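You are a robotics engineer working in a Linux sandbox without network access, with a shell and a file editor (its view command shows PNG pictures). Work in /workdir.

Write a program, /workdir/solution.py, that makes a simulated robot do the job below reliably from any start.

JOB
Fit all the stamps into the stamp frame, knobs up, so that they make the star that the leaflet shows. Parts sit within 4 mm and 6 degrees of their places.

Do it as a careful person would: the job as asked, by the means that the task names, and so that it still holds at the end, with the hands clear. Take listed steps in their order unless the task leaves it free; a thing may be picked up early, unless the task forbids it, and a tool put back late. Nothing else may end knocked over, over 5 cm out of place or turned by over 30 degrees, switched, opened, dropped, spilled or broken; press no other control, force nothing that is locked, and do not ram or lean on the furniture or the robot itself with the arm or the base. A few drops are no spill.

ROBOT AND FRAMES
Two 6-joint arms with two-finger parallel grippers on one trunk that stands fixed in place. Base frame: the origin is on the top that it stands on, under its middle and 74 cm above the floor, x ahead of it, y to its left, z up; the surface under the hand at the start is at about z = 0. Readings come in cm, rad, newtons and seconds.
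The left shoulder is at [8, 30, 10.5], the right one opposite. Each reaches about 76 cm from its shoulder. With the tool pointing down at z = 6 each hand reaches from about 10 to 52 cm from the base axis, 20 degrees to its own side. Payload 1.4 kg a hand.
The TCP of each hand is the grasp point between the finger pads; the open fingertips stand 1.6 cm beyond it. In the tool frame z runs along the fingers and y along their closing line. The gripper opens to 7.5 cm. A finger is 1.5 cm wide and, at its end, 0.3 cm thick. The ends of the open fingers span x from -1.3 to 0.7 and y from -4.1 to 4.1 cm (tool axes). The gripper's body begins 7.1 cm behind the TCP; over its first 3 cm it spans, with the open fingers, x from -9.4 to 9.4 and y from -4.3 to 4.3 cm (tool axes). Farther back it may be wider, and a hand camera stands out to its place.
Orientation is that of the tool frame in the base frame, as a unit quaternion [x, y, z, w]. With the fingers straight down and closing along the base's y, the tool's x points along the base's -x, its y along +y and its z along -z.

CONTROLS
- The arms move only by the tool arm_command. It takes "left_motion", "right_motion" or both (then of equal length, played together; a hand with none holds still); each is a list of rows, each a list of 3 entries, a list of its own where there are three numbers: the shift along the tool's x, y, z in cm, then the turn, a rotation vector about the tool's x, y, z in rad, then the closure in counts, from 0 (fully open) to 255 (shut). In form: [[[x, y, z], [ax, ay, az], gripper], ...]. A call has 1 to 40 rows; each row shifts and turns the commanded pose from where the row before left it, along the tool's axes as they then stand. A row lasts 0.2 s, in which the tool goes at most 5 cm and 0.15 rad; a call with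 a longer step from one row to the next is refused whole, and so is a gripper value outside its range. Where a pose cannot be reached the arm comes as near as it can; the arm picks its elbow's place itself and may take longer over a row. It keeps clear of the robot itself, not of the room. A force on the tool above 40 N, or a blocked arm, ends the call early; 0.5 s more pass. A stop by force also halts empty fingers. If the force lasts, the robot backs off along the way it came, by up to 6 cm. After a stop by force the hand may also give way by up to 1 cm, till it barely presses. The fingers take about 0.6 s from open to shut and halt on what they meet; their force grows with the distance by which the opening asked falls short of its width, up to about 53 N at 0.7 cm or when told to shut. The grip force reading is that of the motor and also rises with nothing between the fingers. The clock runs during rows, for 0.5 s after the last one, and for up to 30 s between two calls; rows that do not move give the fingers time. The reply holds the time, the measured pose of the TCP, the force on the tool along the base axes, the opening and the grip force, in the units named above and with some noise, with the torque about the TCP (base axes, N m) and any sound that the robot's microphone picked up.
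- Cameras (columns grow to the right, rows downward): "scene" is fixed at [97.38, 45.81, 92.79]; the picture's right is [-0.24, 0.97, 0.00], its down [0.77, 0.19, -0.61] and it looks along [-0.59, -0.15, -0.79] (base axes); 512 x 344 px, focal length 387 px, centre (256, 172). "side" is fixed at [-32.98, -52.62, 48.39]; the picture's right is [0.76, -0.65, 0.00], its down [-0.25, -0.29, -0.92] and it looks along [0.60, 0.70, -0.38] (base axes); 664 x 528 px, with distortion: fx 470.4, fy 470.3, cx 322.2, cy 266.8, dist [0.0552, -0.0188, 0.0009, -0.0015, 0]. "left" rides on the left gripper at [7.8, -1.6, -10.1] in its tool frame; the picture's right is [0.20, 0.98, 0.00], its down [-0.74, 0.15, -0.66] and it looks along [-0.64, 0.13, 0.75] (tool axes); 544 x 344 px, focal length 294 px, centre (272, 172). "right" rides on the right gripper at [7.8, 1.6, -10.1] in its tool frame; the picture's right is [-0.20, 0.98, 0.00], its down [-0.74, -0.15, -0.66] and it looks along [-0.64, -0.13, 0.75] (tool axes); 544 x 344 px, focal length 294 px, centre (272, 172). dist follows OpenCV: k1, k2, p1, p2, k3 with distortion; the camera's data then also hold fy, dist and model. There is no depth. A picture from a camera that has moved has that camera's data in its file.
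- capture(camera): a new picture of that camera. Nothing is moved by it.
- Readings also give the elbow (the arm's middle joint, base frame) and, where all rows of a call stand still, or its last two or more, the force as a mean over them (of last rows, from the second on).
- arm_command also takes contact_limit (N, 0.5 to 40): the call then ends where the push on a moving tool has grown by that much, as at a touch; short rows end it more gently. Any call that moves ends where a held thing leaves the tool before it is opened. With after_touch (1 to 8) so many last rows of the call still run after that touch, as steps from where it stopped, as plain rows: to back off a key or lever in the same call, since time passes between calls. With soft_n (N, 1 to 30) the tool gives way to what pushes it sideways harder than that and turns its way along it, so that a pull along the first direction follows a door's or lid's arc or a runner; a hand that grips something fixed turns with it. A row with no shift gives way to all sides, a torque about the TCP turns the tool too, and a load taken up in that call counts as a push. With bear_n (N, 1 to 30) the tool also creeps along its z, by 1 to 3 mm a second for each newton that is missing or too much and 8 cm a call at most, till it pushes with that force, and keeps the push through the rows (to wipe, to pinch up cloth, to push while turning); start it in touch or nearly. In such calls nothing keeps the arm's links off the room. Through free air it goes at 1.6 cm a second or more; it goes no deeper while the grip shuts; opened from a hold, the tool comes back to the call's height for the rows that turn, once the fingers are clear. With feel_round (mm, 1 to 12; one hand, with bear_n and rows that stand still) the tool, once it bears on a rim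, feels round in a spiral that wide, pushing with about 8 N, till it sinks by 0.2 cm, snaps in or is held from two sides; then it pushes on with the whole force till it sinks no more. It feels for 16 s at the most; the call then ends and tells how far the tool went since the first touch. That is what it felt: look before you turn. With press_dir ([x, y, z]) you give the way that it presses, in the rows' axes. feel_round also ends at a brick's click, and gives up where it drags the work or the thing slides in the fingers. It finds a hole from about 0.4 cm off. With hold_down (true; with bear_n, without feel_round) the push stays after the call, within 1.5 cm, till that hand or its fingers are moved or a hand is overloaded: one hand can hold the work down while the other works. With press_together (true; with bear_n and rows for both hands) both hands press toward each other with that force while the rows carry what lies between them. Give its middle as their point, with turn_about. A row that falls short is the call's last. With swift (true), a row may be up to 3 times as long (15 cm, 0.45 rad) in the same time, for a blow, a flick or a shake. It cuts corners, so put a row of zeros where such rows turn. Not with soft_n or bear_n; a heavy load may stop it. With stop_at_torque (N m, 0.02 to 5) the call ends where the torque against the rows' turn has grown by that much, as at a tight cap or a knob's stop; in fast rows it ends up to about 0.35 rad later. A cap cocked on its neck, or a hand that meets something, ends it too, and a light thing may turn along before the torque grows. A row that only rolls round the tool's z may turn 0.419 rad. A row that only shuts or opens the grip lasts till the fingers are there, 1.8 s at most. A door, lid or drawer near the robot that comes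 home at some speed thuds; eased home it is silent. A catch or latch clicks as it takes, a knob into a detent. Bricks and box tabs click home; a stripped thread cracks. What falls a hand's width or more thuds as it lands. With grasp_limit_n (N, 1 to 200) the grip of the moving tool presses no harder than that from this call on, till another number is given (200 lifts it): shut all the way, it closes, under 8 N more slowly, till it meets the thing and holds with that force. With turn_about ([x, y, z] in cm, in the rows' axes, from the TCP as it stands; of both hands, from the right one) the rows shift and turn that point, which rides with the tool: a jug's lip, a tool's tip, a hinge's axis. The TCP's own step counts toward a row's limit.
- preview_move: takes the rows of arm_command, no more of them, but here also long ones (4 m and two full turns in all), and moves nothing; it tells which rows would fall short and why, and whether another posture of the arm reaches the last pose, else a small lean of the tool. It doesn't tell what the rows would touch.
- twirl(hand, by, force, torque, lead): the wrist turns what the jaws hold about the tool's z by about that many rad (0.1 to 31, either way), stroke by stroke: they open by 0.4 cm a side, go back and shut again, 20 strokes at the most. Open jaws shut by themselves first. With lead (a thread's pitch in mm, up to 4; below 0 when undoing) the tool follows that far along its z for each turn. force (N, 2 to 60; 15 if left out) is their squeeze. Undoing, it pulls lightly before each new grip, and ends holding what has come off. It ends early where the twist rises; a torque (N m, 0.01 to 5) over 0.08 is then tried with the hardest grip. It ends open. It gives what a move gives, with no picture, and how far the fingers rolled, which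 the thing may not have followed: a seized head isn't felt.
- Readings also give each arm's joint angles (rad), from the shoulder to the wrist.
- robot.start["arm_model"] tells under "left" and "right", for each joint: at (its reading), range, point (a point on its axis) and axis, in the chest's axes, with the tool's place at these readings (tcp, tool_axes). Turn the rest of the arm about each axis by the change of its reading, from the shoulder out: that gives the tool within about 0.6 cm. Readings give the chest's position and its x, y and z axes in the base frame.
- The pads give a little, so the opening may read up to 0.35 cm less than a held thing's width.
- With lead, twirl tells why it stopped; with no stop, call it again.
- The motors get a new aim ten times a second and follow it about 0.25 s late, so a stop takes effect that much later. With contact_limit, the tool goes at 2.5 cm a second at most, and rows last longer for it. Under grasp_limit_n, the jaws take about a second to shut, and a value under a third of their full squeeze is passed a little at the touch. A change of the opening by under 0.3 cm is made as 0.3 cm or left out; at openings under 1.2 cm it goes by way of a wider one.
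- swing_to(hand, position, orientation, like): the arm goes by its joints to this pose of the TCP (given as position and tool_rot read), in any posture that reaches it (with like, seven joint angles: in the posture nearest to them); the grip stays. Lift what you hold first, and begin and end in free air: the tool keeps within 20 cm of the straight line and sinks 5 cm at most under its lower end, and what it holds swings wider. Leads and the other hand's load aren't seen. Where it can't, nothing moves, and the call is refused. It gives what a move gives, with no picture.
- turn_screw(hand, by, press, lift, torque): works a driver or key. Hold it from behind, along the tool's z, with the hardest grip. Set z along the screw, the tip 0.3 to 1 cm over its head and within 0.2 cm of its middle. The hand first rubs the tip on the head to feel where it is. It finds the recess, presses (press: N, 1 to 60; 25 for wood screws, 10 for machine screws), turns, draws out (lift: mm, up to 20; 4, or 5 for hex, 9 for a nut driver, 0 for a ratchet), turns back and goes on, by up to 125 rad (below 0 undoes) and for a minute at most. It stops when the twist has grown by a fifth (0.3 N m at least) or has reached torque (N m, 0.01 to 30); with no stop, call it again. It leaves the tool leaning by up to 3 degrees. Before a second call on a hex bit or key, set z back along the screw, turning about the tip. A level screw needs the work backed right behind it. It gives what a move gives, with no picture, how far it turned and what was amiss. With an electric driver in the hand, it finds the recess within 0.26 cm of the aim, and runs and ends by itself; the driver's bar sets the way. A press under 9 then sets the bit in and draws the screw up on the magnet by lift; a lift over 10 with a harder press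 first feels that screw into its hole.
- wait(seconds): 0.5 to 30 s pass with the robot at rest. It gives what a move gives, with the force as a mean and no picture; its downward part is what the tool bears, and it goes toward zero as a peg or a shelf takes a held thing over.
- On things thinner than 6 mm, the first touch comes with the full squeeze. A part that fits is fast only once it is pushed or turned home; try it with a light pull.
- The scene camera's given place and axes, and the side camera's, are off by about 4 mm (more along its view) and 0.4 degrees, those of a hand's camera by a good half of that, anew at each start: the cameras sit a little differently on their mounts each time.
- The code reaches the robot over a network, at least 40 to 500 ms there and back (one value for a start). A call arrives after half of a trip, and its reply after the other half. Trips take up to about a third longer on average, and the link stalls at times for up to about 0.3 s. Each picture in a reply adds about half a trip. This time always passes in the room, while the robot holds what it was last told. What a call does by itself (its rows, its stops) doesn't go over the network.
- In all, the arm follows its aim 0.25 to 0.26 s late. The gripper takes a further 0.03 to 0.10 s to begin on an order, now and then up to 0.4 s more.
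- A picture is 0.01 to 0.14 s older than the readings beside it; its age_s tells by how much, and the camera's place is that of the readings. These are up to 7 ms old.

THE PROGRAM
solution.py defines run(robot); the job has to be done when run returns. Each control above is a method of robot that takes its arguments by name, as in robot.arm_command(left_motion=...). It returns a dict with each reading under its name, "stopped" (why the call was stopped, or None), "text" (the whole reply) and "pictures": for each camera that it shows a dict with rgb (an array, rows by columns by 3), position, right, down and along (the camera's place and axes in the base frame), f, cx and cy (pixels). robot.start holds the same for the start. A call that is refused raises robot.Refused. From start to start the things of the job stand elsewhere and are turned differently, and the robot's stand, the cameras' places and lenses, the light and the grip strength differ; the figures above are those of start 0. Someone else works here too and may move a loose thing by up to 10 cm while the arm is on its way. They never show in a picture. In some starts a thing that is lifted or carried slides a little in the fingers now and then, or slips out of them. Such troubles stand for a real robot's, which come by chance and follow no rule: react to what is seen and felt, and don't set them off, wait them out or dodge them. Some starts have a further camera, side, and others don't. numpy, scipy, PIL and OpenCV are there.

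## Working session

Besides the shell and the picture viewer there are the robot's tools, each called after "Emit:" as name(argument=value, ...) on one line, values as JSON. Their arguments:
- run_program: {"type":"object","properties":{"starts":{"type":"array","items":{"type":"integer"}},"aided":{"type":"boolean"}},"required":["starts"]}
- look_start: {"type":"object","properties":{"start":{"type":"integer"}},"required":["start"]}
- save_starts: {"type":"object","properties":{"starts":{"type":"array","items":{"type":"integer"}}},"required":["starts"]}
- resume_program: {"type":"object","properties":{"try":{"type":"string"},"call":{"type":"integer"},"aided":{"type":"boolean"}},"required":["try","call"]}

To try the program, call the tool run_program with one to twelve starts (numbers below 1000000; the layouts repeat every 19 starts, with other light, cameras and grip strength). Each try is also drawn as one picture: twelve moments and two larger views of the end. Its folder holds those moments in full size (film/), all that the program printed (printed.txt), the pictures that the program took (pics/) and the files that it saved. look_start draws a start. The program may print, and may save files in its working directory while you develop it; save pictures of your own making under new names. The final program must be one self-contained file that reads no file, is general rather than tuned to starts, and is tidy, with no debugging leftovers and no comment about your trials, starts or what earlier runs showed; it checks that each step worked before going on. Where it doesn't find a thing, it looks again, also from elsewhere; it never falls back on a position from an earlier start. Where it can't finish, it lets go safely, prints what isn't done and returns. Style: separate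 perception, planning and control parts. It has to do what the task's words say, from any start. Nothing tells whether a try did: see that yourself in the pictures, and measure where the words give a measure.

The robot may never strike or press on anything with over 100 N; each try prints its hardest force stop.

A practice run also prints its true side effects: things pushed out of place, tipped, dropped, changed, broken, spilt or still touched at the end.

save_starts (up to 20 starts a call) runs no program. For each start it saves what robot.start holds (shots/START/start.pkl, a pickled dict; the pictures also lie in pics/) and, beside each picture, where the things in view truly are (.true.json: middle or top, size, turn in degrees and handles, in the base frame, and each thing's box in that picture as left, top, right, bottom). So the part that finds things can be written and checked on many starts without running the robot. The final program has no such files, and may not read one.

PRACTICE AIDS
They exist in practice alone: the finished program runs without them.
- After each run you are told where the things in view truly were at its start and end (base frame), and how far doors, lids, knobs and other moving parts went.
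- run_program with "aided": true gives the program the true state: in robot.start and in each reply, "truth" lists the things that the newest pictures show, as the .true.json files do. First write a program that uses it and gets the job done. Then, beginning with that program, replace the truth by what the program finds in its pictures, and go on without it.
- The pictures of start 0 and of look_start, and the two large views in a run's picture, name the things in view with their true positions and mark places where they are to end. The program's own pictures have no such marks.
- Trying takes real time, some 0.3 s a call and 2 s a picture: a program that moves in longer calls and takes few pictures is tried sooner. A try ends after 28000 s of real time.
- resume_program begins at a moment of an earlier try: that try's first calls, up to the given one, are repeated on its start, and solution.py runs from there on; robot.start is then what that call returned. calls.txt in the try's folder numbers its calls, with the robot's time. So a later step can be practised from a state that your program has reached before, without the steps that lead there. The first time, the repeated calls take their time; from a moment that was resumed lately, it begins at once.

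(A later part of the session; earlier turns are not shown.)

```bash
cd /workdir && cat src/e_world.py
```

```text
# ======================================================================================
# Perception: where the arms and the things truly are
# ======================================================================================

JOINTS = [0, 1, 3, 4, 5, 6]       # the readings that stand for a joint
# Deviations of a pose: x, y, z, and turns about x, y, z.
LEVEL = np.array([1.0, 1.0, 0.02, 0.002, 0.002, 0.15])         # lies flat, roughly there
ASKEW = np.array([1.0, 1.0, 0.7, 0.2, 0.2, 0.15])              # may rest on something
NUDGED = np.array([0.7, 0.7, 0, 0, 0, 0.08])
BRUSHED = np.array([0.03, 0.03, 0, 0, 0, 0.006])               # by a stamp that is put in beside it
GRIPPED = np.array([0.1, 0.1, 0.08, 0.01, 0.01, 0.025])
SLIPPED = np.array([0.15, 0.15, 0.45, 0.04, 0.04, 0.1])
RELEASED = np.array([0.12, 0.12, 0.015, 0.002, 0.002, 0.03])
SURE_VOTE, SURE_LEAD = 2.0, 0.25
FIT_ERROR = {"frame": (0.025, 0.0015), "leaflet": (0.6, 0.03), "fingers": (0.04, 0.02)}


class Filter:
    """A Kalman filter over nodes, each of which owns a block of the state."""

    def __init__(self):
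        self.covariance, self.nodes = np.zeros((0, 0)), []

    def add(self, node, deviation):
        size = len(self.covariance)
        node.block = slice(size, size + len(deviation))
        self.covariance = np.pad(self.covariance, (0, len(deviation)))
        self.nodes.append(node)
        self.loosen(node, deviation)

    def loosen(self, node, deviation, keep=1.0):
        """Adds doubt about a node; with keep under 1, what was known of it fades."""
        keep = np.broadcast_to(keep, len(deviation))
        self.covariance[node.block] *= keep[:, None]
        self.covariance[:, node.block] *= keep
        self.covariance[node.block, node.block] += np.diag(np.square(deviation))

    def spread(self, rates):
        return rates @ self.covariance @ rates.T

    def update(self, rates, information, pull, error):
        cross = self.covariance @ rates.T
        gain = cross @ np.linalg.inv(np.eye(6) + information @ (rates @ cross + error))
        self.covariance -= gain @ information @ cross.T
        self.covariance = (self.covariance + self.covariance.T) / 2
        change = gain @ pull
        for node in self.nodes:
            node.correct(change[node.block])


@dataclass(eq=False)
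class Body:
    """A rigid thing whose pose is estimated relative to what carries it (None: the table)."""
    shape: Shape
    parent: object
    pose: np.ndarray
    block: slice = None
    sightings: int = 0
    last_seen: int = -1           # the number of the last picture that it was fitted in
    missed: bool = False          # the last good look at its place did not show it
    handled: bool = False         # a hand has been at it, so it may lie anyhow

    def correct(self, change):
        self.pose = self.pose @ from_twist(change)

    def placed(self):
        return self.pose if self.parent is None else self.parent.placed() @ self.pose

    def rates(self, size):
        """The body's twist in the base frame for a change of each element of the state."""
        rates = np.zeros((6, size)) if self.parent is None else self.parent.rates(size)
        rates[:, self.block] += adjoint(self.placed())
        return rates

    def solids(self, growth=0.0):
        return move_solids(self.placed(), self.shape.solids, growth)


class ArmModel:
    """Maps an arm's joint readings to where its tool truly is."""
    OFFSET, PLAY, SAG, STAND = slice(0, 6), slice(6, 12), slice(12, 18), slice(18, 24)
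    PLAY_DEVIATION = np.array([0.003, 0.0015, 0.002, 0.0025, 0.0025, 0.0025])
    DEVIATION = np.r_[0.015, 0.015, 0.02, 0.045, 0.045, 0.045, PLAY_DEVIATION,
                      0, 0.008, 0.015, 0.01, 0.01, 0, 1.0, 0.3, 0.7, 0.008, 0.012, 0]

    def __init__(self, side, start, estimator):
        build, tool = start["arm_model"][side], read_pose(start, side)
        self.side, self.filter, self.block = side, estimator, None
        self.base = np.r_[build["point"][0][:2], 0]
        self.limits = np.array(build["range"])[JOINTS].T
        self.error = np.zeros(24)
        self.joints, self.opening = joints_of(self.base, tool), start[side + "_grip_width"]
        self.mount = inverse(tool) @ camera_pose(start["pictures"][side])
        self.camera, self.fingers = Body(None, self, self.mount), Body(None, self, pose())
        estimator.add(self, self.DEVIATION)
        estimator.add(self.camera, [0.22] * 3 + [0.005] * 3)
        estimator.add(self.fingers, [0.06] * 3 + [0.002] * 3)

    def correct(self, change):
        self.error += change

    def moved_to(self, tool):
        """Takes in a new reading. The play in a joint is drawn anew as that joint moves."""
        joints = joints_of(self.base, tool)
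        keep, moved = np.ones(24), np.abs(joints - self.joints)
        keep[self.PLAY] = 0.3 + 0.7 * np.exp(-moved / 0.06)
        self.joints, self.error = joints, self.error * keep
        drift = 0.02 * min(1, moved.max())
        self.filter.loosen(self, self.DEVIATION * np.sqrt(1 - keep ** 2 + drift ** 2), keep)

    def stand(self):
        return pose(self.base) @ from_twist(self.error[self.STAND]) @ pose(-self.base)

    def levers(self, q):
        tool, points, axes = chain(self.base, q)
        return (np.cross(apply(tool, WRIST + 3.6 * Z) - points, -Z) * axes).sum(-1) / 30

    def deflection(self, q):
        return self.error[self.OFFSET] + self.error[self.PLAY] + self.error[self.SAG] * self.levers(q)

    def links(self, q):
        """As chain, but as the arm truly stands at these readings."""
        tool, points, axes = chain(self.base, q + self.deflection(q))
        stand = self.stand()
        return stand @ tool, apply(stand, points), axes

    def placed(self):
        return self.links(self.joints)[0]

    def readings_for(self, tool):
        q = joints_of(self.base, inverse(self.stand()) @ tool)
        return q - self.deflection(q - self.deflection(q))

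    def rates(self, size):
        _, points, axes = self.links(self.joints)
        turns = np.vstack([np.cross(points, axes).T, axes.T])
        rates = np.zeros((6, size))
        rates[:, self.block] = np.hstack([turns, turns, turns * self.levers(self.joints),
                                          adjoint(pose(self.base))])
        return rates

    def solids(self, q=None):
        """Boxes around the arm's links and its hand, as it stands or at other readings."""
        tool, points, axes = self.links(self.joints if q is None else q)
        solids = [move_solids(tool, box((-9.4, 9.4), (-5.5, 5.5), (-20, -6))),
                  move_solids(tool, box((-5, 1), (-5, 5), (-6, 1.6)))]
        for a, b in zip(points[1:4], points[2:5]):
            along = unit(b - a)
            link = pose(a, np.array([np.cross(axes[1], along), axes[1], along]).T)
            solids.append(move_solids(link, box((-5, 5), (-4.5, 4.5), (-4, norm(b - a) + 4))))
        return np.array(solids)


class World:
    """All that the pictures have shown so far."""

    def __init__(self, start):
        self.filter = Filter()
        self.arms = {side: ArmModel(side, start, self.filter) for side in ("left", "right")}
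        self.frame, self.leaflet, self.stamps = None, None, []
        self.pictures = 0
        self.red_on_right = 0.0   # votes read off the leaflet's view from above
        self.frame_lead = np.zeros(4)     # of the frame's pose over those a rim's width away
        self.fixtures = np.array([prism(circle(6.8), 0, 14), prism(circle(4), 14, 120)] +
                                 [prism(circle(4.5) + arm.base[:2], 0, 14)
                                  for arm in self.arms.values()])

    def things(self):
        return [body for body in (self.frame, self.leaflet, *self.stamps) if body]

    def solids(self, but=None):
        """The room that the robot's fixed parts and the things at known places take."""
        return np.vstack([self.fixtures] + [body.solids() for body in self.things()
                                            if body is not but and not body.missed])

    def held_by(self, arm):
        return next((stamp for stamp in self.stamps if stamp.parent is arm), None)

    def lacking(self):
        """The shapes of which not all are known to be somewhere."""
        found = [body.shape for body in self.things() if body.sightings > 1 and not body.missed]
        return [shape for shape in (LEAFLET, FRAME, *STAMPS.values())
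                if found.count(shape) < (4 if shape.is_stamp and shape.name != "yellow" else 1)
                or shape is FRAME and self.frame_lead.min() < SURE_LEAD
                or shape is LEAFLET and abs(self.red_on_right) < SURE_VOTE]

    def doubts(self):
        """Points near which another look is called for, each with how near."""
        lacking = self.lacking()
        doubts = [(body.placed()[:3, 3], 8 if body.missed or body is self.frame else 4)
                  for body in self.things()
                  if body.shape in lacking and (body.missed or body.sightings < 2 or body is self.frame)]
        if self.leaflet and LEAFLET in lacking:
            doubts.append((apply(self.leaflet.placed(), np.array([[-3, -PLAN_MIDDLE[0], 0]]))[0], 4))
        return doubts

    def support(self, point):
        """What a stamp at this point lies on (the frame, or None for the table), and how high."""
        if self.frame and np.abs(apply(inverse(self.frame.placed()), point[None])[0, :2]).max() \
                < FRAME_OUTER / 2:
            return self.frame, FRAME_FLOOR
        return None, 0.0

    def take_up(self, stamp, arm):
        self.rehome(stamp, arm, GRIPPED)
        stamp.handled = True

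    def put_down(self, stamp):
        """Lays a held stamp flat on what is under it."""
        parent, height = self.support(stamp.placed()[:3, 3])
        under = parent.placed() if parent else pose()
        placed = inverse(under) @ stamp.placed()
        self.rehome(stamp, parent, RELEASED, under @ level_pose(*placed[:2, 3], yaw_of(placed), height))

    def level_out(self, stamp):
        """A stamp that is seen nearly flat on the table or the frame's floor lies quite flat."""
        flat = level_pose(*stamp.pose[:2, 3], yaw_of(stamp.pose), FRAME_FLOOR if stamp.parent else 0)
        twist, rates = to_twist(inverse(stamp.pose) @ flat), np.eye(len(self.filter.covariance))[stamp.block]
        if abs(twist[2]) < 0.3 and slope_of(stamp.pose) < 0.06 and self.filter.spread(rates)[2, 2] > 0.03 ** 2:
            information = np.diag([0, 0, *LEVEL[2:5] ** -2, 0])
            self.filter.update(rates, information, information @ twist, 0)

    def lose(self, stamp):
        self.put_down(stamp)
        stamp.missed = True

    def rehome(self, body, parent, deviation, placed=None):
        """Hands a body over to another carrier and forgets how exactly it was known."""
        placed = body.placed() if placed is None else placed
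        body.parent, body.pose = parent, placed if parent is None else inverse(parent.placed()) @ placed
        self.filter.loosen(body, deviation, keep=0.0)
        if body is self.frame:
            self.frame_lead[:] = 0

    def observe(self, arm, shot):
        self.pictures += 1
        arm.moved_to(camera_pose(shot) @ inverse(arm.mount))
        if held := self.held_by(arm):
            self.filter.loosen(held, GRIPPED / 5)
            for body in (self.frame, *self.stamps):
                reach = held.shape.radius + body.shape.radius
                if body is not held and held.placed()[2, 3] < FRAME_FLOOR + PLATE \
                        and norm(body.placed()[:3, 3] - held.placed()[:3, 3]) < reach:
                    self.filter.loosen(body, BRUSHED)
        look = Look(self, arm, Picture(shot))
        look.find_fingers()
        aim = apply(arm.camera.placed(), np.array([20 * Z]))[0]
        unmatched = [body for body in sorted(self.things(), key=lambda b: look.rank(b, aim))
                     if not look.follow(body, patient=False)]
        for body in unmatched:
            look.follow(body, patient=True)
        for shape in self.lacking():
            look.discover(shape)
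        for stamp in self.stamps:
            if stamp.missed and stamp.handled and stamp.shape in self.lacking():
                look.find_fallen(stamp)
            if stamp in look.fits and stamp is not held:
                self.level_out(stamp)
        if self.leaflet and self.leaflet.last_seen == self.pictures:
            self.red_on_right += look.read_plan()
        return look


class Look:
    """Brings the world up to date with one picture."""

    def __init__(self, world, arm, picture):
        self.world, self.arm, self.picture, self.filter = world, arm, picture, world.filter
        self.fits = {}

    @staticmethod
    def rank(body, aim):
        return norm(body.placed()[:3, 3] - aim) + {FRAME: -12, LEAFLET: 99}.get(body.shape, 0)

    def blockers(self, subject):
        """The solids that may hide part of a body, in the camera's frame."""
        world, eye = self.world, self.arm.camera.placed()[:3, 3]
        growth = 0.25 if subject.shape is FRAME else -0.04
        way = subject.placed()[:3, 3] - eye
        solids = [world.fixtures] + [arm.solids() for arm in world.arms.values() if arm is not self.arm]
        for body in world.things():
            offset = body.placed()[:3, 3] - eye
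            aside = norm(offset - way * np.clip(offset @ way / (way @ way), 0, 1))
            if body is not subject and not body.missed \
                    and aside < body.shape.radius + subject.shape.radius + 3:
                solids.append(body.solids(0.15 if body.parent is self.arm else growth))
        return move_solids(inverse(self.arm.camera.placed()), np.vstack(solids))

    def relative_rates(self, body):
        """How the state moves the body, in its own frame, as the camera sees it."""
        size = len(self.filter.covariance)
        own = np.zeros((6, size)) if body.block is None else body.rates(size)
        return adjoint(inverse(body.placed())) @ (own - self.arm.camera.rates(size))

    def fit_error(self, body):
        """The covariance of what a fit gets wrong; a stamp's size tells its distance poorly."""
        error = np.diag(np.repeat(FIT_ERROR.get(body.shape.name, (0.03, 0.012)), 3) ** 2)
        if body.shape.is_stamp:
            eye = (inverse(body.placed()) @ self.arm.camera.placed())[:3, 3]
            error[:3, :3] += np.outer(eye, eye) * (0.06 / body.shape.radius) ** 2
        return error

    def fit(self, body, slack=0 * LEVEL):
        covariance = self.filter.spread(self.relative_rates(body)) + np.diag(slack ** 2)
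        covariance += np.diag(np.repeat(FIT_ERROR.get(body.shape.name, (0.04, 0.008)), 3) ** 2)
        return fit_shape(self.picture, body.shape, inverse(self.arm.camera.placed()) @ body.placed(),
                         covariance, self.blockers(body))

    def realign(self, frame, fit):
        """The frame's edges run side by side, so its fit may be a rim's width off: weighs that."""
        world = self.world
        for _ in range(3):
            here = frame.pose @ from_twist(fit.twist)
            here = level_pose(*here[:2, 3], yaw_of(here))
            rivals = [Body(FRAME, None, here @ pose((FRAME_OUTER - FRAME_INNER) / 2 * way))
                      for way in (X, -X, Y, -Y)]
            fits = [self.fit(rival, NUDGED / 4) or fit for rival in rivals]
            leads = [0.12 if norm((rival.pose @ from_twist(f.twist) - here)[:2, 3]) < 0.4
                     else fit.matched - f.matched for rival, f in zip(rivals, fits)]
            world.frame_lead += min(1, fit.seen / 0.35) * np.array(leads)
            best = world.frame_lead.argmin()
            if world.frame_lead[best] > -0.04:
                break
            world.rehome(frame, None, LEVEL / 3, rivals[best].pose)
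            fit = self.fit(frame) or fits[best]
        return fit

    def accept(self, body, fit):
        if body.shape is FRAME and self.world.frame_lead.min() < SURE_LEAD:
            fit = self.realign(body, fit)
        distrust = 1 + 20 * max(0, 0.8 - fit.matched) + 2 * (body.sightings == 0)
        self.filter.update(self.relative_rates(body), fit.information, fit.pull,
                           distrust ** 2 * self.fit_error(body))
        body.sightings, body.last_seen, body.missed = body.sightings + 1, self.world.pictures, False
        self.fits[body] = fit

    def find_fingers(self):
        """Finds where the fingers are from the camera, then leaves their pixels out."""
        fingers = self.arm.fingers
        fingers.shape = fingers_shape(self.arm.opening)
        if self.arm.opening > 2 and fingers.sightings < 6:
            covariance = self.filter.spread(self.relative_rates(fingers)) + np.eye(6) * 1e-5
            fit = fit_shape(self.picture, fingers.shape, inverse(self.arm.camera.pose) @ fingers.pose,
                            covariance, np.zeros((0, 12, 4)))
            if fit and fit.matched > 0.7:
                self.accept(fingers, fit)
        to_camera = inverse(self.arm.camera.pose) @ fingers.pose
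        self.picture.cover([apply(to_camera, hull) for hull in hand_hulls(self.arm.opening)])
        if held := self.world.held_by(self.arm):
            knob = np.vstack([at_height(circle(0.3), z) for z in (PLATE - 0.3, KNOB_TOP + 0.5)])
            self.picture.cover([apply(inverse(self.arm.camera.pose) @ held.pose, knob)], 1)

    def distance(self, body):
        return norm(body.placed()[:3, 3] - self.arm.camera.placed()[:3, 3])

    def follow(self, body, patient):
        """Fits a known body; False if that needs patience: shifted poses, or a body that is gone."""
        points = apply(inverse(self.arm.camera.placed()) @ body.placed(), body.shape.edges[:, 0])
        fit = self.distance(body) < 65 and self.picture.shows(points).mean() > 0.06 and self.fit(body)
        if not fit:
            return True
        if fit.seen < (0.25 if body.shape.is_stamp else 0.12 if fit.doubt > 2.5 else 0.04):
            return body.shape is not FRAME
        if fit.convincing and (fit.matched > 0.8 or self.distance(body) > 30):
            self.accept(body, fit)
            return True
        if patient:
            plain = fit.seen > (0.4 if body.shape.is_stamp else 0.2)
            if plain and self.find_shifted(body, fit):
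                return True
            if fit.convincing:
                self.accept(body, fit)
            elif plain and self.distance(body) < 45 and fit.matched < 0.4 + 0.15 * (fit.colour < 0.15):
                body.missed = not isinstance(body.parent, ArmModel)
        return patient

    def find_shifted(self, body, fit):
        """Looks for a poorly fitting body ever farther from its place; True if it fits better there."""
        slacks = [SLIPPED if body.parent is self.arm else NUDGED / 3]
        if not fit.convincing:
            slacks += [NUDGED, ASKEW] if body.shape.is_stamp else [NUDGED]
        for slack in slacks:
            wider = self.fit(body, slack)
            if wider and wider.convincing and wider.matched > max(0.7, fit.matched + 0.15):
                self.filter.loosen(body, slack)
                if body.shape is FRAME and slack is NUDGED:
                    self.world.frame_lead[:] = 0
                self.accept(body, wider)
                return True
        if body.shape is FRAME and fit.matched < 0.7 and not body.missed:
            body.missed = True
            self.discover(FRAME, fit.matched + 0.2)
            body.missed = False
        return body in self.fits

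    def search_spots(self, shape):
        """Where on the table such a thing could be, going by colour."""
        camera = self.arm.camera.placed()
        x = np.arange(44, 62, 1.0) if shape is LEAFLET else np.arange(-4, 72, 0.8)
        spots = stack(x[:, None], camera[1, 3] + np.arange(-50, 50, x[1] - x[0]), 0).reshape(-1, 3)
        spots = spots[norm(spots - camera[:3, 3]) < 55]
        colour, patch = next(iter(shape.patches.items()))
        if shape is not LEAFLET:
            patch = at_height(circle(0.42 * shape.radius, 8), PLATE)
        probes = apply(inverse(camera) @ pose(spots), patch)
        likely = self.picture.share(colour, probes) > (0.45 if shape.is_stamp else 0.2)
        if colour == "white":
            likely &= self.picture.texture[self.picture.cells(probes)].mean(-1) > 0.05
        spots = spots[likely]
        if shape.is_stamp and len(spots):
            known = self.world.solids()
            spots = spots[distance_to(known, spots + Z) > 0.8]
            spots = spots[in_sight(camera[:3, 3], spots + PLATE * Z, known)]
        return spots if shape.is_stamp else spots[::2]

    def discover(self, shape, least=0.0):
        """Searches the picture for things of a shape that stand on the table and aren't known yet."""
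        if not shape.is_stamp and not self.has_room(shape, None):
            return
        finds = []
        for guess in likely_poses(self.picture, self.arm.camera.placed(), shape, self.search_spots(shape),
                                  level_stances(shape), 6 if shape.is_stamp else 3):
            fit = self.fit(Body(shape, None, guess), LEVEL)
            if fit and fit.convincing and fit.matched > least and fit.colour > 0.35 * shape.is_stamp \
                    and fit.seen > (0.6 if shape.is_stamp else 0.25):
                finds.append((fit.matched, guess @ from_twist(fit.twist)))
        for _, found in sorted(finds, key=lambda find: -find[0]):
            eye = self.arm.camera.placed()[:3, 3]
            spot = eye + (found[:3, 3] - eye) * eye[2] / (eye[2] - found[2, 3])
            body = Body(shape, None, level_pose(*spot[:2], yaw_of(found)))
            fit = self.fit(body, LEVEL) if self.has_room(shape, body.pose) else None
            if fit and fit.convincing:
                self.accept(self.enrol(body), fit)

    def find_fallen(self, stamp):
        """Searches round a missed stamp's last place for it, however it may lie."""
        shape, camera, steps = stamp.shape, self.arm.camera.placed(), np.arange(-16, 16, 0.7)
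        spots = stamp.placed()[:3, 3] * [1, 1, 0] + stack(steps[:, None], steps, 2.4).reshape(-1, 3)
        spots = spots[norm(spots - camera[:3, 3]) < 36]
        probes = spots[:, None] + circle(0.3 * shape.radius, 8) @ camera[:3, :2].T
        known = np.vstack([self.world.fixtures, self.world.leaflet.solids()] +
                          [other.solids(0.3) for other in self.world.stamps
                           if other.shape is shape and not other.missed])
        beyond = (1.4 * probes - 0.4 * camera[:3, 3]).reshape(-1, 3)
        explained = ~in_sight(camera[:3, 3], beyond, known).reshape(probes.shape[:2])
        local = apply(inverse(camera), probes)
        colour = self.picture.colours[shape.name][self.picture.cells(local)] * self.picture.shows(local)
        if shape.name == "white":
            colour *= self.picture.texture[self.picture.cells(local)] > 0.05
        shares = (colour * ~explained).mean(1)
        best = np.argsort(-shares)[:60]
        finds = []
        for guess in likely_poses(self.picture, camera, shape, spots[best[shares[best] > 0.45]],
                                  fallen_stances(shape), 10):
            body = Body(shape, None, guess)
            for slack in (1.4 * ASKEW, ASKEW / 2):
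                if fit := self.fit(body, slack):
                    body.pose = body.pose @ from_twist(fit.twist)
            lowest = apply(body.pose, shape.edges[:, 0])[:, 2].min()
            if fit and fit.matched > 0.72 and fit.seen > 0.55 and -0.8 < lowest < 5 \
                    and self.has_room(shape, body.pose):
                finds.append((fit.matched * fit.seen ** 0.3, body.pose))
        if finds:
            found = max(finds, key=lambda find: find[0])[1]
            self.world.rehome(stamp, self.world.support(found[:3, 3])[0], ASKEW, found)
            stamp.sightings = 0
            if fit := self.fit(stamp):
                self.accept(stamp, fit)

    def has_room(self, shape, placed):
        """Whether such a thing can be there, beside all that is known."""
        if not shape.is_stamp:
            return all(body.missed or body.shape is not shape for body in self.world.things())
        core = apply(placed, at_height(np.vstack([0.5 * shape.outline, [0, 0]]), 1.0))
        return distance_to(self.world.solids(), core).min() > 0

    def enrol(self, body):
        """Enters a newly found body, in the place of a missed one of its shape if there is one."""
        world = self.world
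        missed = [known for known in world.things() if known.shape is body.shape and known.missed]
        if missed:
            known = min(missed, key=lambda b: norm(b.placed()[:3, 3] - body.pose[:3, 3]))
            placed = min(body.pose @ body.shape.like_turns,
                         key=lambda T: abs(yaw_of(inverse(known.placed()) @ T)))
            world.rehome(known, None, LEVEL, placed)
            return known
        self.filter.add(body, LEVEL)
        if body.shape.is_stamp:
            world.stamps.append(body)
        else:
            setattr(world, body.shape.name, body)
        return body

    def read_plan(self):
        """Votes on whether the leaflet's view from above has red on the right of white."""
        placed = inverse(self.arm.camera.placed()) @ self.world.leaflet.placed()
        vote = 0.0
        for place in star_places():
            if place.colour in ("red", "teal"):
                spot = place.nominal[:2, 3] + circle(1.1, 6)
                points = apply(placed, on_leaflet(PLAN_MIDDLE + spot * PLAN_SIDE / FRAME_OUTER))
                redder = self.picture.share("red", points) - self.picture.share("teal", points)
                vote += redder if place.colour == "red" else -redder
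        return vote
```

```bash
cd /workdir && cat src/d_pictures.py; cat build.py mock.py; cat tr.sh tv.sh
```

```text
# ======================================================================================
# Perception: pictures and the fitting of shapes to them
# ======================================================================================

DIRECTIONS = 12                   # edges are sorted into so many directions
# Hue (degrees in the plane of log R/G and log B/G), its spread, and the least saturation.
HUES = {"blue": (122, 30, 0.2), "teal": (183, 25, 0.3), "red": (-2, 17, 0.3),
        "yellow": (-82, 15, 0.4), "wood": (-35, 17, 0.18)}


def ramp(values, low, high):
    return np.clip((values - low) / (high - low), 0, 1)


def camera_pose(shot):
    axes = np.array([shot["right"], shot["down"], shot["along"]]).T
    return pose(shot["position"], Rotation.from_matrix(axes).as_matrix())


class Picture:
    """One picture of a hand's camera, with the maps that the fitting reads."""

    def __init__(self, shot):
        rgb = cv2.GaussianBlur(shot["rgb"].astype(np.float32), (0, 0), 0.6)
        self.focal, self.centre = shot["f"], np.array([shot["cx"], shot["cy"]]) - 0.5
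        self.size = np.array(rgb.shape[1::-1])
        self.lab = cv2.cvtColor(rgb / 255, cv2.COLOR_RGB2Lab)
        self.colours = self.colour_maps(rgb)
        self.noise, self.texture, self.edge_distance = self.edge_maps()
        self.clear = np.pad(np.ones(self.size[::-1] - 6, np.uint8), 3)

    @staticmethod
    def colour_maps(rgb):
        level = np.log(rgb + 12)
        a, b = level[..., 0] - level[..., 1], level[..., 2] - level[..., 1]
        hue, saturation = np.degrees(np.arctan2(b, a)), np.hypot(a, b)
        maps = {name: ramp(np.abs((hue - middle + 180) % 360 - 180), 1.4 * spread, 0.7 * spread)
                * ramp(saturation, 0.7 * least, 1.3 * least)
                for name, (middle, spread, least) in HUES.items()}
        maps["white"] = ramp(saturation, 0.4, 0.2) * ramp(rgb.max(2), 45, 80)
        return maps

    def edge_maps(self):
        """The grain, how busy each spot is, and the distance to an edge of each direction."""
        gx, gy = cv2.Sobel(self.lab, -1, 1, 0) / 8, cv2.Sobel(self.lab, -1, 0, 1) / 8
        xx, yy, xy = (cv2.GaussianBlur(np.einsum("ijk,ijk->ij", a, b), (0, 0), 0.7)
                      for a, b in ((gx, gx), (gy, gy), (gx, gy)))
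        angle, strength = np.arctan2(2 * xy, xx - yy) / 2, np.sqrt(np.hypot(xx - yy, 2 * xy))
        noise = max(0.35, float(np.median(strength)))
        v, u = np.indices(strength.shape, np.float32)
        dx, dy = np.cos(angle), np.sin(angle)
        crest = strength > 3 * noise
        for s in (1, -1):
            crest &= strength >= cv2.remap(strength, u + s * dx, v + s * dy, cv2.INTER_LINEAR)
        bins = np.where(crest, np.floor(angle / np.pi * DIRECTIONS) % DIRECTIONS, -1)
        distance = [cv2.distanceTransform(((bins != k) & (bins != (k - 1) % DIRECTIONS))
                                          .astype(np.uint8), cv2.DIST_L2, 3)
                    for k in range(DIRECTIONS)]
        return noise, cv2.blur(crest.astype(np.float32), (21, 21)), np.array(distance)

    def cover(self, hulls, clear=0):
        """Rules out (or in) the pixels behind convex point sets, given in the camera's frame."""
        for hull in hulls:
            outline = cv2.convexHull(np.round(self.pixels(hull)).astype(np.int32))
            cv2.fillConvexPoly(self.clear, outline, clear)
            cv2.polylines(self.clear, [outline], True, clear, 9)

    def pixels(self, points):
        return self.centre + self.focal * points[..., :2] / np.maximum(points[..., 2:], 0.05)

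    def cells(self, points):
        """Array indices of the pixels that show these points of the camera's frame."""
        uv = np.clip(self.pixels(points) + 0.5, 0, self.size - 1).astype(int)
        return uv[..., 1], uv[..., 0]

    def shows(self, points):
        return self.clear[self.cells(points)] > 0

    def share(self, colour, points, unseen=0.0):
        """How much of the points (..., n, 3) shows the colour."""
        cells = self.cells(points)
        return np.where(self.clear[cells], self.colours[colour][cells], unseen).mean(-1)

    def edge_gap(self, points, normals):
        """How many pixels each point lies from an edge that runs across its normal."""
        bins = np.round(np.arctan2(normals[..., 1], normals[..., 0]) / np.pi * DIRECTIONS)
        return self.edge_distance[(bins.astype(int) % DIRECTIONS, *self.cells(points))]

    def nearest_edges(self, pixels, normals, spread):
        """Along each normal: how far off the likeliest edge lies, and how clear it is (0 to 1)."""
        steps = np.arange(-7, 7.1, 0.5)
        line = pixels[:, None] + steps[:, None] * normals[:, None]
        aside = normals[:, None, ::-1] * [1.5, -1.5]
        profile = sum(cv2.remap(self.lab, (line + k * aside).astype(np.float32), None,
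                                cv2.INTER_CUBIC, borderMode=cv2.BORDER_REPLICATE)
                      for k in (-1, 0, 1)) / 3
        slope = norm(profile[:, 2:] - profile[:, :-2])
        before, here, after = slope[:, :-2], slope[:, 1:-1], slope[:, 2:]
        offset = steps[2:-2] + (before - after) / np.minimum(before - 2 * here + after, -1e-6) / 4
        peak = (here >= before) & (here >= after)
        merit = peak * here / (here + 10 * self.noise) * np.exp(-(steps[2:-2] / spread) ** 2 / 2)
        best = np.arange(len(pixels)), merit.argmax(1)
        clarity = here[best] ** 2 / (here[best] ** 2 + (3 * self.noise) ** 2)
        return np.where(peak[best], offset[best], 0), clarity * peak[best]


@dataclass
class Fit:
    """A shape fitted to a picture, as a twist in its own frame from where it was expected."""
    twist: np.ndarray
    information: np.ndarray       # what the edges alone say about the twist
    pull: np.ndarray              # that information times the twist that they ask for
    seen: float                   # the share of its outline that is in view
    matched: float                # the share of that which lies on edges of the picture
    colour: float                 # the share of its patches in view that have their colour
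    surprise: float               # how far the twist is from the expected, in deviations
    doubt: float                  # how many pixels off it could have been expected

    @property
    def convincing(self):
        """The wider the search and the poorer the colour (as in glare), the more must match."""
        needed = 0.55 + 0.13 * ramp(self.doubt, 2, 8) + 0.12 * ramp(self.colour, 0.5, 0.2)
        return self.matched > needed and self.surprise < 6


def facing_edges(shape, eye):
    """The edge samples that face an eye given in the shape's frame, a knob's outline included."""
    edges = shape.edges[((eye - shape.edges[:, 0]) * shape.edges[:, 2]).sum(1) > 0]
    if shape.is_stamp and norm(eye[:2]) > 0.3 * eye[2]:
        aside = (KNOB_RADIUS - 0.05) * unit(np.cross(eye, Z))
        edges = np.vstack([edges, [(s * aside + z * Z, Z, 0.5 * unit(eye))
                                   for s in (1, -1) for z in (2.8, 3.2, 3.6)]])
    return edges


def likeness(picture, shape, edges, poses, tolerance):
    """How well the shape at each pose (in the camera's frame) agrees with the picture."""
    rotations = np.swapaxes(poses[:, :3, :3], 1, 2)
    points, tangents = apply(poses, edges[:, 0]), edges[:, 1] @ rotations
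    along = tangents[..., :2] * points[..., 2:] - points[..., :2] * tangents[..., 2:]
    reach = 1.5 + tolerance * picture.focal / np.maximum(points[..., 2], 1)
    near = np.maximum(0, 1 - picture.edge_gap(points, along[..., ::-1] * [1, -1]) / reach)
    facing = ((edges[:, 2] @ rotations) * points).sum(-1) < 0
    score = (np.where(picture.shows(points), near, 0.35) * facing).sum(1) / (facing.sum(1) + 1e-9)
    for colour, patch in shape.patches.items():
        score += 0.6 * picture.share(colour, apply(poses, patch), 0.4) / len(shape.patches)
        if shape.around is not None:
            score -= 0.3 * picture.share(colour, apply(poses, shape.around), 0.3)
    return score


def edge_rates(picture, placed, edges):
    """Pixels and normals of the edge samples, and how a twist of the shape moves them across."""
    points, tangents = apply(placed, edges[:, 0]), edges[:, 1] @ placed[:3, :3].T
    along = unit(tangents[:, :2] * points[:, 2:] - points[:, :2] * tangents[:, 2:])
    normals = along[:, ::-1] * [1, -1]
    across = np.c_[normals, -(normals * points[:, :2]).sum(1) / points[:, 2]]
    across = (across * picture.focal / points[:, 2:]) @ placed[:3, :3]
    return picture.pixels(points), normals, np.c_[across, np.cross(edges[:, 0], across)]


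def rough_twist(picture, shape, edges, expected, covariance, rates, doubt):
    """Scatters twists over the uncertainty, then again and again closer round the best of them."""
    random = np.random.default_rng(0)
    prior, stiffness = np.linalg.inv(covariance), rates.T @ rates / len(rates)
    size = apply(expected, edges[:, 0])[:, 2].mean() / picture.focal
    edges, best, spread = edges[::max(1, len(edges) // 45)], np.zeros((1, 6)), 1.5 * covariance
    for pixels in np.geomspace(doubt, 1, 3 + int(1.3 * np.log2(doubt))):
        scatter = random.standard_normal((int(min(150 + 20 * pixels, 600)), 6))
        twists = np.vstack([best, np.resize(best, scatter.shape) + scatter @ np.linalg.cholesky(spread).T])
        score = likeness(picture, shape, edges, expected @ from_twist(twists), 0.7 * pixels * size)
        best = twists[np.argsort(0.002 * ((twists @ prior) * twists).sum(1) - score)[:len(twists) // 20]]
        spread = np.linalg.inv(3 * prior + stiffness / (0.3 * pixels) ** 2)
    return best[0]


def fit_shape(picture, shape, expected, covariance, blockers):
    """Fits a shape expected at a pose in the camera's frame; None if too little of it shows."""
    def in_view(placed, points, own):
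        points = apply(placed, points)
        shown = picture.shows(points)
        solids = np.vstack([blockers, move_solids(placed, shape.solids, -own)])
        shown[shown] = in_sight(np.zeros(3), points[shown], solids)
        return shown

    def view(twist):
        placed = expected @ from_twist(twist)
        edges = facing_edges(shape, inverse(placed)[:3, 3])
        return placed, edges[in_view(placed, edges[:, 0], 0.09)], len(edges)

    twist, prior = np.zeros(6), np.linalg.inv(covariance)
    placed, edges, total = view(twist)
    if len(edges) < 12:
        return None
    rates = edge_rates(picture, placed, edges)[2]
    doubt = np.sqrt(((rates @ covariance) * rates).sum(1).mean())
    if doubt > 2:
        twist = rough_twist(picture, shape, edges, expected, covariance, rates, doubt)
    for step, spread in enumerate(np.minimum([2.5, 2.5, 2, 1.5, 1.2], 1 + doubt)):
        if step % 2 == 0:
            placed, edges, total = view(twist)
            if len(edges) < 12:
                return None
        pixels, normals, rates = edge_rates(picture, expected @ from_twist(twist), edges)
        offsets, clarity = picture.nearest_edges(pixels, normals, spread)
        wanted = offsets + rates @ twist
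        for _ in range(3):
            misses = wanted - rates @ twist
            weights = clarity * norm(edges[:, 2]) / (1 + (misses / (0.6 * spread)) ** 2)
            information, pull = rates.T @ (rates * weights[:, None]), rates.T @ (weights * wanted)
            twist = np.linalg.solve(information + prior, pull)
    placed = expected @ from_twist(twist)
    shades = [picture.colours[colour][picture.cells(apply(placed, patch))][in_view(placed, patch, 0.2)]
              for colour, patch in shape.patches.items()]
    shades = np.concatenate(shades + [[0.5]])
    matched = ramp(picture.edge_gap(apply(placed, edges[:, 0]), normals), 2.5, 1.5)
    return Fit(twist, information, pull, len(edges) / total,
               float(np.mean(matched * ramp(np.abs(misses), 2.0, 1.0))),
               float(shades.mean()), float(np.sqrt(twist @ prior @ twist)), doubt)


def likely_poses(picture, camera, shape, spots, stances, count):
    """The best few poses of a shape, among these stances at these spots, no two of them alike."""
    if not len(spots):
        return []
    edges, to_camera = shape.edges[::max(1, len(shape.edges) // 75)], inverse(camera) @ pose(spots)
    scores = np.array([likeness(picture, shape, edges, to_camera @ stance, 0.4 + shape.radius / 20)
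                       for stance in stances])
    found = []
    while len(found) < count and scores.max() > 0.7:
        k, spot = np.unravel_index(scores.argmax(), scores.shape)
        found.append(pose(spots[spot]) @ stances[k])
        turns = (stances[k] @ shape.like_turns)[:, :3, :3]
        alike = np.einsum("aij,bij->ab", stances[:, :3, :3], turns).max(1) > 2.85
        scores[np.ix_(alike, norm(spots - spots[spot]) < 3)] = 0
    return found


def level_stances(shape):
    """The ways in which a thing may stand on the table."""
    if shape is LEAFLET:
        return level_pose(0, 0, np.radians(np.arange(-12, 13, 4)))
    return level_pose(0, 0, np.radians(np.arange(0, 360 / shape.turns, 10 if shape.radius < 6 else 5)))


def fallen_stances(shape):
    """The ways in which a dropped stamp may lie, about the middle of its plate."""
    rotations = [about(Z, heading) @ about(X, slope) @ about(Z, yaw - heading)
                 for slope, count in ((0, 1), (0.35, 6), (0.75, 10), (1.15, 14), (1.57, 16), (2.0, 14), (2.4, 10))
                 for heading in np.arange(count) * 2 * np.pi / count
                 for yaw in np.radians(np.arange(0, 360 / shape.turns, 18))]
    return pose((0, 0, 0), np.array(rotations)) @ pose(-Z)


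import glob,sys
src=''.join(open(f).read() for f in sorted(glob.glob('/workdir/src/[a-y]_*.py'))).rstrip()+'\n'
open('/workdir/sol.py','w').write(src)
if len(sys.argv)>1:
    open('/workdir/solution.py','w').write(src+('\n\n'+open('/workdir/src/z_'+sys.argv[1]+'.py').read()+'\n'.join(sys.argv[2:])+'\n' if sys.argv[1]!='final' else ''))
import sys,time,traceback; import sol; from sol import *; from viz import truth_poses; from common import start,truth
np.set_printoptions(precision=1,suppress=True,linewidth=200)
class Fake:
    class Refused(Exception): pass
    def __init__(s,i):
        s.start=start(i); s.cmd={k:read_pose(s.start,k) for k in ('left','right')}; s.base={k:np.r_[s.start['arm_model'][k]['point'][0][:2],0] for k in s.cmd}
        s.q={k:joints_of(s.base[k],s.cmd[k]) for k in s.cmd}; s.w={k:7.5 for k in s.cmd}; s.t=0; s.pics=0; s.calls=0
    def capture(s,camera): s.pics+=1; return {'pictures':{camera:None}}
    def arm_command(s,**kw):
        s.calls+=1
        for k,rows in kw.items():
            k=k.split('_')[0]; assert 1<=len(rows)<=40
            for p,r,g in rows:
                assert norm(np.array(p))<=5 and norm(np.array(r))<=.15,(p,r)
                s.cmd[k]=s.cmd[k]@from_twist(np.r_[p,r]); x=joints_of(s.base[k],s.cmd[k])-s.q[k]; s.q[k]=s.q[k]+x-FRICTION*np.tanh(x/FRICTION); s.t+=.2
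            s.w[k]=7.5*(1-g/255); T=chain(s.base[k],s.q[k])[0]
            if s.w[k]<1.4 and any(b.parent is s.world.arms[k] or norm(apply(b.placed(),np.array([3.05*Z]))[0]-T[:3,3])<1.5 for b in s.world.stamps): s.w[k]=1.4
        s.t+=.7; out={'stopped':None,'text':''}
        for k in s.cmd:
            T=chain(s.base[k],s.q[k])[0]; out[k+'_position']=T[:3,3]; out[k+'_tool_rot']=Rotation.from_matrix(T[:3,:3]).as_quat(); out[k+'_grip_width']=s.w[k]
        return out
def layout(i,rng):
    out=[];n=0
    for k,T in truth_poses(truth(i)):
        T=level_pose(*T[:2,3],yaw_of(T))
        if k=='frame': out.append((FRAME,T)); y0=round(T[1,3]/10)*10; out.append((LEAFLET,level_pose(51,y0+1,0)))
        else:
            c={'sq':'blue','lt':'white','ysq':'yellow'}.get(k) or ('red','teal')[(n:=n+1)%2]; out.append((STAMPS[c],T))
    for c,shape in STAMPS.items():
        while sum(s is shape for s,_ in out)<(1 if c=='yellow' else 4):
            p=np.array([rng.uniform(10,52),y0+rng.uniform(-52,52),0])
            if distance_to(np.vstack([move_solids(T,s.solids) for s,T in out]),p+.5*Z)>shape.radius+2 and min(norm(p-[6,30,0]),norm(p-[6,-30,0]),norm(p))>12+shape.radius: out.append((shape,level_pose(*p[:2],rng.uniform(0,6.3))))
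    return out
def main(i,verbose):
    rob=Fake(i); todo=layout(i,np.random.default_rng(i)); log=[]
    def observe(w,arm,shot):
        rob.world=w; w.pictures+=1; cam=arm.camera.placed()
        def vis(shape,T):
            x,y,z=apply(inverse(cam)@T,shape.edges[:,0]).T; ok=(z>3)&(abs(x)<.9*z)&(abs(y)<.57*z)&(norm(stack(x,y,z))<50)
            if arm.opening<1 and not w.held_by(arm): ok&=(abs(x)>.25*z)|(y<.05*z)
            return ok.mean()>(.6 if shape.is_stamp else .2)
        for k,(shape,T) in list(enumerate(todo))[::-1]:
            if vis(shape,T):
                b=Body(shape,None,T); w.filter.add(b,LEVEL); todo.pop(k); w.stamps.append(b) if shape.is_stamp else setattr(w,shape.name,b)
        class L: fits={}
        for b in w.things():
            if vis(b.shape,b.placed()):
                b.sightings+=1; b.last_seen=w.pictures; L.fits[b]=1
                w.red_on_right+=b.shape is LEAFLET; w.frame_lead+=.15*(b.shape is FRAME)
        return L
    World.observe=observe; job=Job(rob)
    for name in ('pick','put_in_frame','put_on_table','search'):
        def wrap(name,old):
            def f(m=None):
                if name=='search':
                    p=rob.pics; old()
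                    if rob.pics>p: log.append(f'search{rob.pics-p}')
                    return
                if verbose: print(name,m.arm.side,m.stamp.shape.name,m.stamp.placed()[:3,3],round(np.degrees(np.arccos(-m.grip[2,2]))),round(m.cost,1),m.place.nominal[:2,3] if m.place else m.spot[:2,3],round(rob.t),round(time.process_time()-t0,1))
                if name=='put_on_table': log.append(f'{m.arm.side[0]}{np.degrees(np.arccos(-m.grip[2,2])):.0f}')
                return old(m)
            return f
        setattr(job,name,wrap(name,getattr(job,name)))
    t0=time.process_time(); sol.MOST_SETBACKS=3
    job.work(); job.finish(); print(i,'t',round(rob.t),'calls',rob.calls,'pics',rob.pics,'cpu',round(time.process_time()-t0),*log,flush=True)
if __name__=='__main__':
    for i in sys.argv[1:]: main(int(i),len(sys.argv)==2)
#!/bin/bash
# brief trace: tr.sh RUN [from] [to]
awk -v a=${2:-0} -v b=${3:-99999} '{n=substr($1,2)+0} /^\[/ && n>=a && n<=b' runs/$1/trace.txt | grep -v "  look\|  steer\|  grip\|  enter\|\] [a-z]*#" | sed 's/ cost [0-9.-]*//; s/ [0-9]*\] /] /' | cut -c1-150
#!/bin/bash
awk -v a=${2:-0} -v b=${3:-99999} '{n=substr($1,2)+0} /^\[/ && n>=a && n<=b' runs/$1/trace.txt | sed 's/ [0-9]*s [0-9]*\] */] /' | cut -c1-210
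```

```bash
cd /workdir && ls runs; ./tr.sh 010_start0 | tail -45; echo; ./tr.sh 010_start7 | tail -32; cat t24.py txt.py wc.py
```

```text
002_start7
003_start0
004_start0
004_start12
004_start5
004_start6
005_start10
005_start3
006_start10
006_start3
007_start10
007_start3
008_start10
009_start1
009_start3
010_start0
010_start2
010_start4
010_start7
[207 256s] PUT left white#144(28.9,1.3,7.01,-32/0.9) tilt 10 -> [-0.   -8.47]
[225 272s] PLACED white off [0.05 0.1 ] 0.3 of 5
[225 272s] PICK left white#162(29.0,57.4,0.00,-108/0.0) tilt 10 -> [0.   8.47]
[234 283s] PUT left white#162(28.8,57.3,6.93,-109/0.9) tilt 10 -> [0.   8.47]
[258 305s] PLACED white off [ 0.03 -0.03] -0.1 of 6
[258 305s] PICK left white#138(16.7,65.4,0.00,95/0.0) tilt 10 -> [ 8.47 -0.  ]
[268 316s] PUT left white#138(16.7,65.2,7.02,95/0.7) tilt 10 -> [ 8.47 -0.  ]
[298 343s] PLACED white off [-0.08 -0.01] 0.0 of 7
[298 343s] PICK left white#90(43.7,4.3,0.02,-54/0.1) tilt 10 -> [-8.47  0.  ]
[307 353s] PUT left white#90(44.1,4.3,8.33,-54/1.4) tilt 9 -> [-8.47  0.  ]
[325 369s] PLACED white off [ 0.01 -0.05] 0.1 of 8
[325 369s] PICK left red#174(15.4,7.3,-0.02,178/0.0) tilt 10 -> [3.39 6.77]
[333 379s] PUT left red#174(15.4,7.4,7.08,178/0.2) tilt 10 -> [3.39 6.77]
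[352 397s] PLACED red off [-0.03 -0.06] -0.7 of 9
[352 397s] PICK left red#108(42.6,60.7,0.00,-156/0.1) tilt 20 -> [ 6.77 -3.39]
[361 407s] PUT left red#108(42.5,60.7,7.42,-156/0.2) tilt 20 -> [ 6.77 -3.39]
[386 430s] PLACED red off [-0.06  0.08] -0.3 of 10
[386 430s] PICK left red#96(62.3,1.2,-0.01,-156/0.1) tilt 48 -> [24.    4.12]
[396 443s] RELAY left red#96(61.2,1.3,7.17,-156/0.2) tilt 48 -> [24.    4.13]
[408 457s] PICK left red#96(24.0,4.0,0.00,160/0.0) tilt 10 -> [-6.77  3.39]
[418 468s] PUT left red#96(24.0,4.0,7.18,159/0.3) tilt 10 -> [-6.77  3.39]
[436 488s] PLACED red off [-0.03 -0.06] -0.8 of 11
[436 488s] PICK left red#126(62.7,57.5,-0.01,-27/0.0) tilt 52 -> [30.   54.13]
[438 491s] SETBACK the stamp lies differently than planned
[438 491s] PICK left red#126(64.7,58.0,-0.01,-27/0.0) tilt 52 -> [24.    4.12]
[447 501s] RELAY left red#126(61.5,57.6,6.56,-27/1.2) tilt 52 -> [24.    4.11]
[456 516s] PICK left red#126(24.0,4.2,-0.00,-81/0.0) tilt 10 -> [-3.39 -6.77]
[464 526s] PUT left red#126(24.2,4.3,7.24,-81/0.7) tilt 10 -> [-3.39 -6.77]
[478 542s] PLACED red off [-0.08  0.12] 0.3 of 12
[478 542s] PICK left teal#114(31.1,12.0,-0.00,66/0.1) tilt 10 -> [-3.39  6.77]
[487 552s] PUT left teal#114(31.0,12.0,7.28,66/0.4) tilt 10 -> [-3.39  6.77]
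[503 568s] PLACED teal off [-0.1  -0.06] -0.1 of 13
[503 568s] PICK left teal#180(12.7,-11.1,0.00,-17/0.0) tilt 10 -> [6.77 3.39]
[514 583s] PUT left teal#180(12.8,-10.7,7.05,-18/1.3) tilt 11 -> [6.77 3.39]
[515 584s] SETBACK the arm fell short
[516 585s] SETBACK the arm fell short
[517 586s] SETBACK the arm fell short
[518 587s] SETBACK the arm fell short
[519 588s] SETBACK the arm fell short
[519 588s] RELAY left teal#180(13.5,-10.0,7.01,-18/2.5) tilt 11 -> [16.    0.05]
[520 589s] SETBACK the arm fell short
[521 593s] SETBACK the arm fell short
[522 594s] SETBACK no way is free
[524 596s] SETBACK the arm fell short
[525 598s] SETBACK the arm fell short

[271 370s] PLACED white off [-0.    0.12] -0.0 of 7
[271 370s] PICK left white#138(46.3,9.2,0.00,82/0.1) tilt 20 -> [0.   8.47]
[279 382s] PUT left white#138(46.1,9.4,6.77,81/1.1) tilt 20 -> [0.   8.47]
[300 408s] PLACED white off [ 0.   -0.06] -0.0 of 8
[300 408s] PICK left red#162(18.2,0.6,-0.00,-69/0.0) tilt 10 -> [-6.77  3.39]
[308 421s] PUT left red#162(18.2,0.7,6.97,-69/0.6) tilt 10 -> [-6.77  3.39]
[321 438s] PLACED red off [-0.03 -0.02] 0.5 of 9
[321 438s] PICK left red#102(47.0,55.2,-0.00,-148/0.0) tilt 20 -> [ 6.77 -3.39]
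[329 451s] PUT left red#102(46.9,55.1,7.29,-148/0.4) tilt 20 -> [ 6.77 -3.39]
[356 483s] PLACED red off [-0.06  0.03] -0.5 of 10
[356 483s] PICK left red#180(13.6,-10.7,0.00,-107/0.0) tilt 10 -> [-3.39 -6.77]
[356 483s] SETBACK no way is free
[356 483s] PICK left red#180(13.6,-10.7,0.00,-107/0.0) tilt 10 -> [3.39 6.77]
[356 483s] SETBACK no way is free
[356 483s] PICK left red#180(13.6,-10.7,0.00,-107/0.0) tilt 10 -> [-3.39 -6.77]
[356 483s] SETBACK no way is free
[356 483s] PICK left red#180(13.6,-10.7,0.00,-107/0.0) tilt 0 -> [3.39 6.77]
[356 483s] SETBACK no way is free
[356 483s] PICK left red#180(13.6,-10.7,0.00,-107/0.0) tilt 10 -> [-3.39 -6.77]
[356 483s] SETBACK no way is free
[356 483s] PICK left red#180(13.6,-10.7,0.00,-107/0.0) tilt 20 -> [3.39 6.77]
[356 483s] SETBACK no way is free
[356 483s] PICK left red#180(13.6,-10.7,0.00,-107/0.0) tilt 10 -> [-3.39 -6.77]
[356 483s] SETBACK no way is free
[356 483s] PICK left red#180(13.6,-10.7,0.00,-107/0.0) tilt 0 -> [3.39 6.77]
[356 483s] SETBACK no way is free
[356 483s] PICK left red#180(13.6,-10.7,0.00,-107/0.0) tilt 20 -> [-3.39 -6.77]
[356 483s] SETBACK no way is free
[356 483s] PICK left red#180(13.6,-10.7,0.00,-107/0.0) tilt 10 -> [-3.39 -6.77]
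[359 490s] SETBACK the arm fell short
[359 490s] PICK left red#180(13.6,-10.7,0.00,-107/0.0) tilt 10 -> [3.39 6.77]
[359 490s] SETBACK no way is free
from viz import *; from logs import load
for run,idx in (('010_start0',(72,75,76,88,515,516,521,525)),('010_start7',(359,))):
    L=load(f'runs/{run}/log.pkl'); w=World(L[0][2])
    for i in idx:
        for s,a in w.arms.items(): a.moved_to(read_pose(L[i][2],s))
        l,r=w.arms['left'],w.arms['right']; sp=Space(w,l,3.5,[]); sp.tall=r.solids()
        print(run,i,sp.clearance(l.placed()[None]).round(1), 'wrist dist',norm(apply(l.placed(),WRIST)-apply(r.placed(),WRIST)).round(1))
# closest approaches that the robot allowed
import glob
for run in sorted(glob.glob('runs/0[01][09]_*')):
    L=load(f'{run}/log.pkl'); w=World(L[0][2]); best=[]
    for i,(n,kw,r,_,_) in enumerate(L):
        if n!='arm_command' or 'meet' in r['text']: continue
        for s,a in w.arms.items(): a.moved_to(read_pose(r,s))
        a=w.arms['left' if 'left_motion' in kw else 'right']; o=[b for b in w.arms.values() if b is not a][0]
        tool=a.placed(); hb=hand_balls(a,3.5); best.append(((distance_to(o.solids(),apply(tool,hb[:,:3]))-hb[:,3]).min()-1.5,i))
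    print(run,[(round(a,1),b) for a,b in sorted(best)[:4]])
import sys; from logs import load; import numpy as np
np.set_printoptions(precision=2,suppress=True,linewidth=200)
L=load(f'runs/{sys.argv[1]}/log.pkl')
for i in map(int,sys.argv[2:]):
    n,kw,r,dt,_=L[i]; k=[k for k in kw if 'motion' in k]; s=k[0].split('_')[0] if k else kw.get('camera')
    print(i,n,s,len(kw[k[0]]) if k else '',r['text'].split('\n')[0][:420]); print('    ',r[s+'_position'],np.array(r[s+'_joint angles'])[[0,1,3,4,5,6]],'elbow',r[s+'_elbow'],'F',r[s+'_wrist_force'],'other',r[{'left':'right','right':'left'}[s]+'_position'])
# cached world states of a run
import pickle,os; from rp import *
SH={'frame':FRAME,'leaflet':LEAFLET,**STAMPS}
class P(pickle.Pickler):
    def persistent_id(s,o): return next((k for k,v in SH.items() if v is o),None) if isinstance(o,Shape) else None
class U(pickle.Unpickler):
    def persistent_load(s,k): return SH[k]
def world_at(run,*ends):
    os.makedirs('cache',exist_ok=True); f=lambda e:f'cache/{run}_{e}.pkl'
    todo=[e for e in ends if not os.path.exists(f(e))]
    if todo:
        def on(i,w,look,r):
            if i in todo:
                with open(f(i),'wb') as h: P(h).dump(w)
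        replay(run,max(todo)+1,on)
    ws=[U(open(f(e),'rb')).load() for e in ends]
    return ws[0] if len(ws)==1 else ws
if __name__=='__main__': world_at(sys.argv[1],*map(int,sys.argv[2:]))
```

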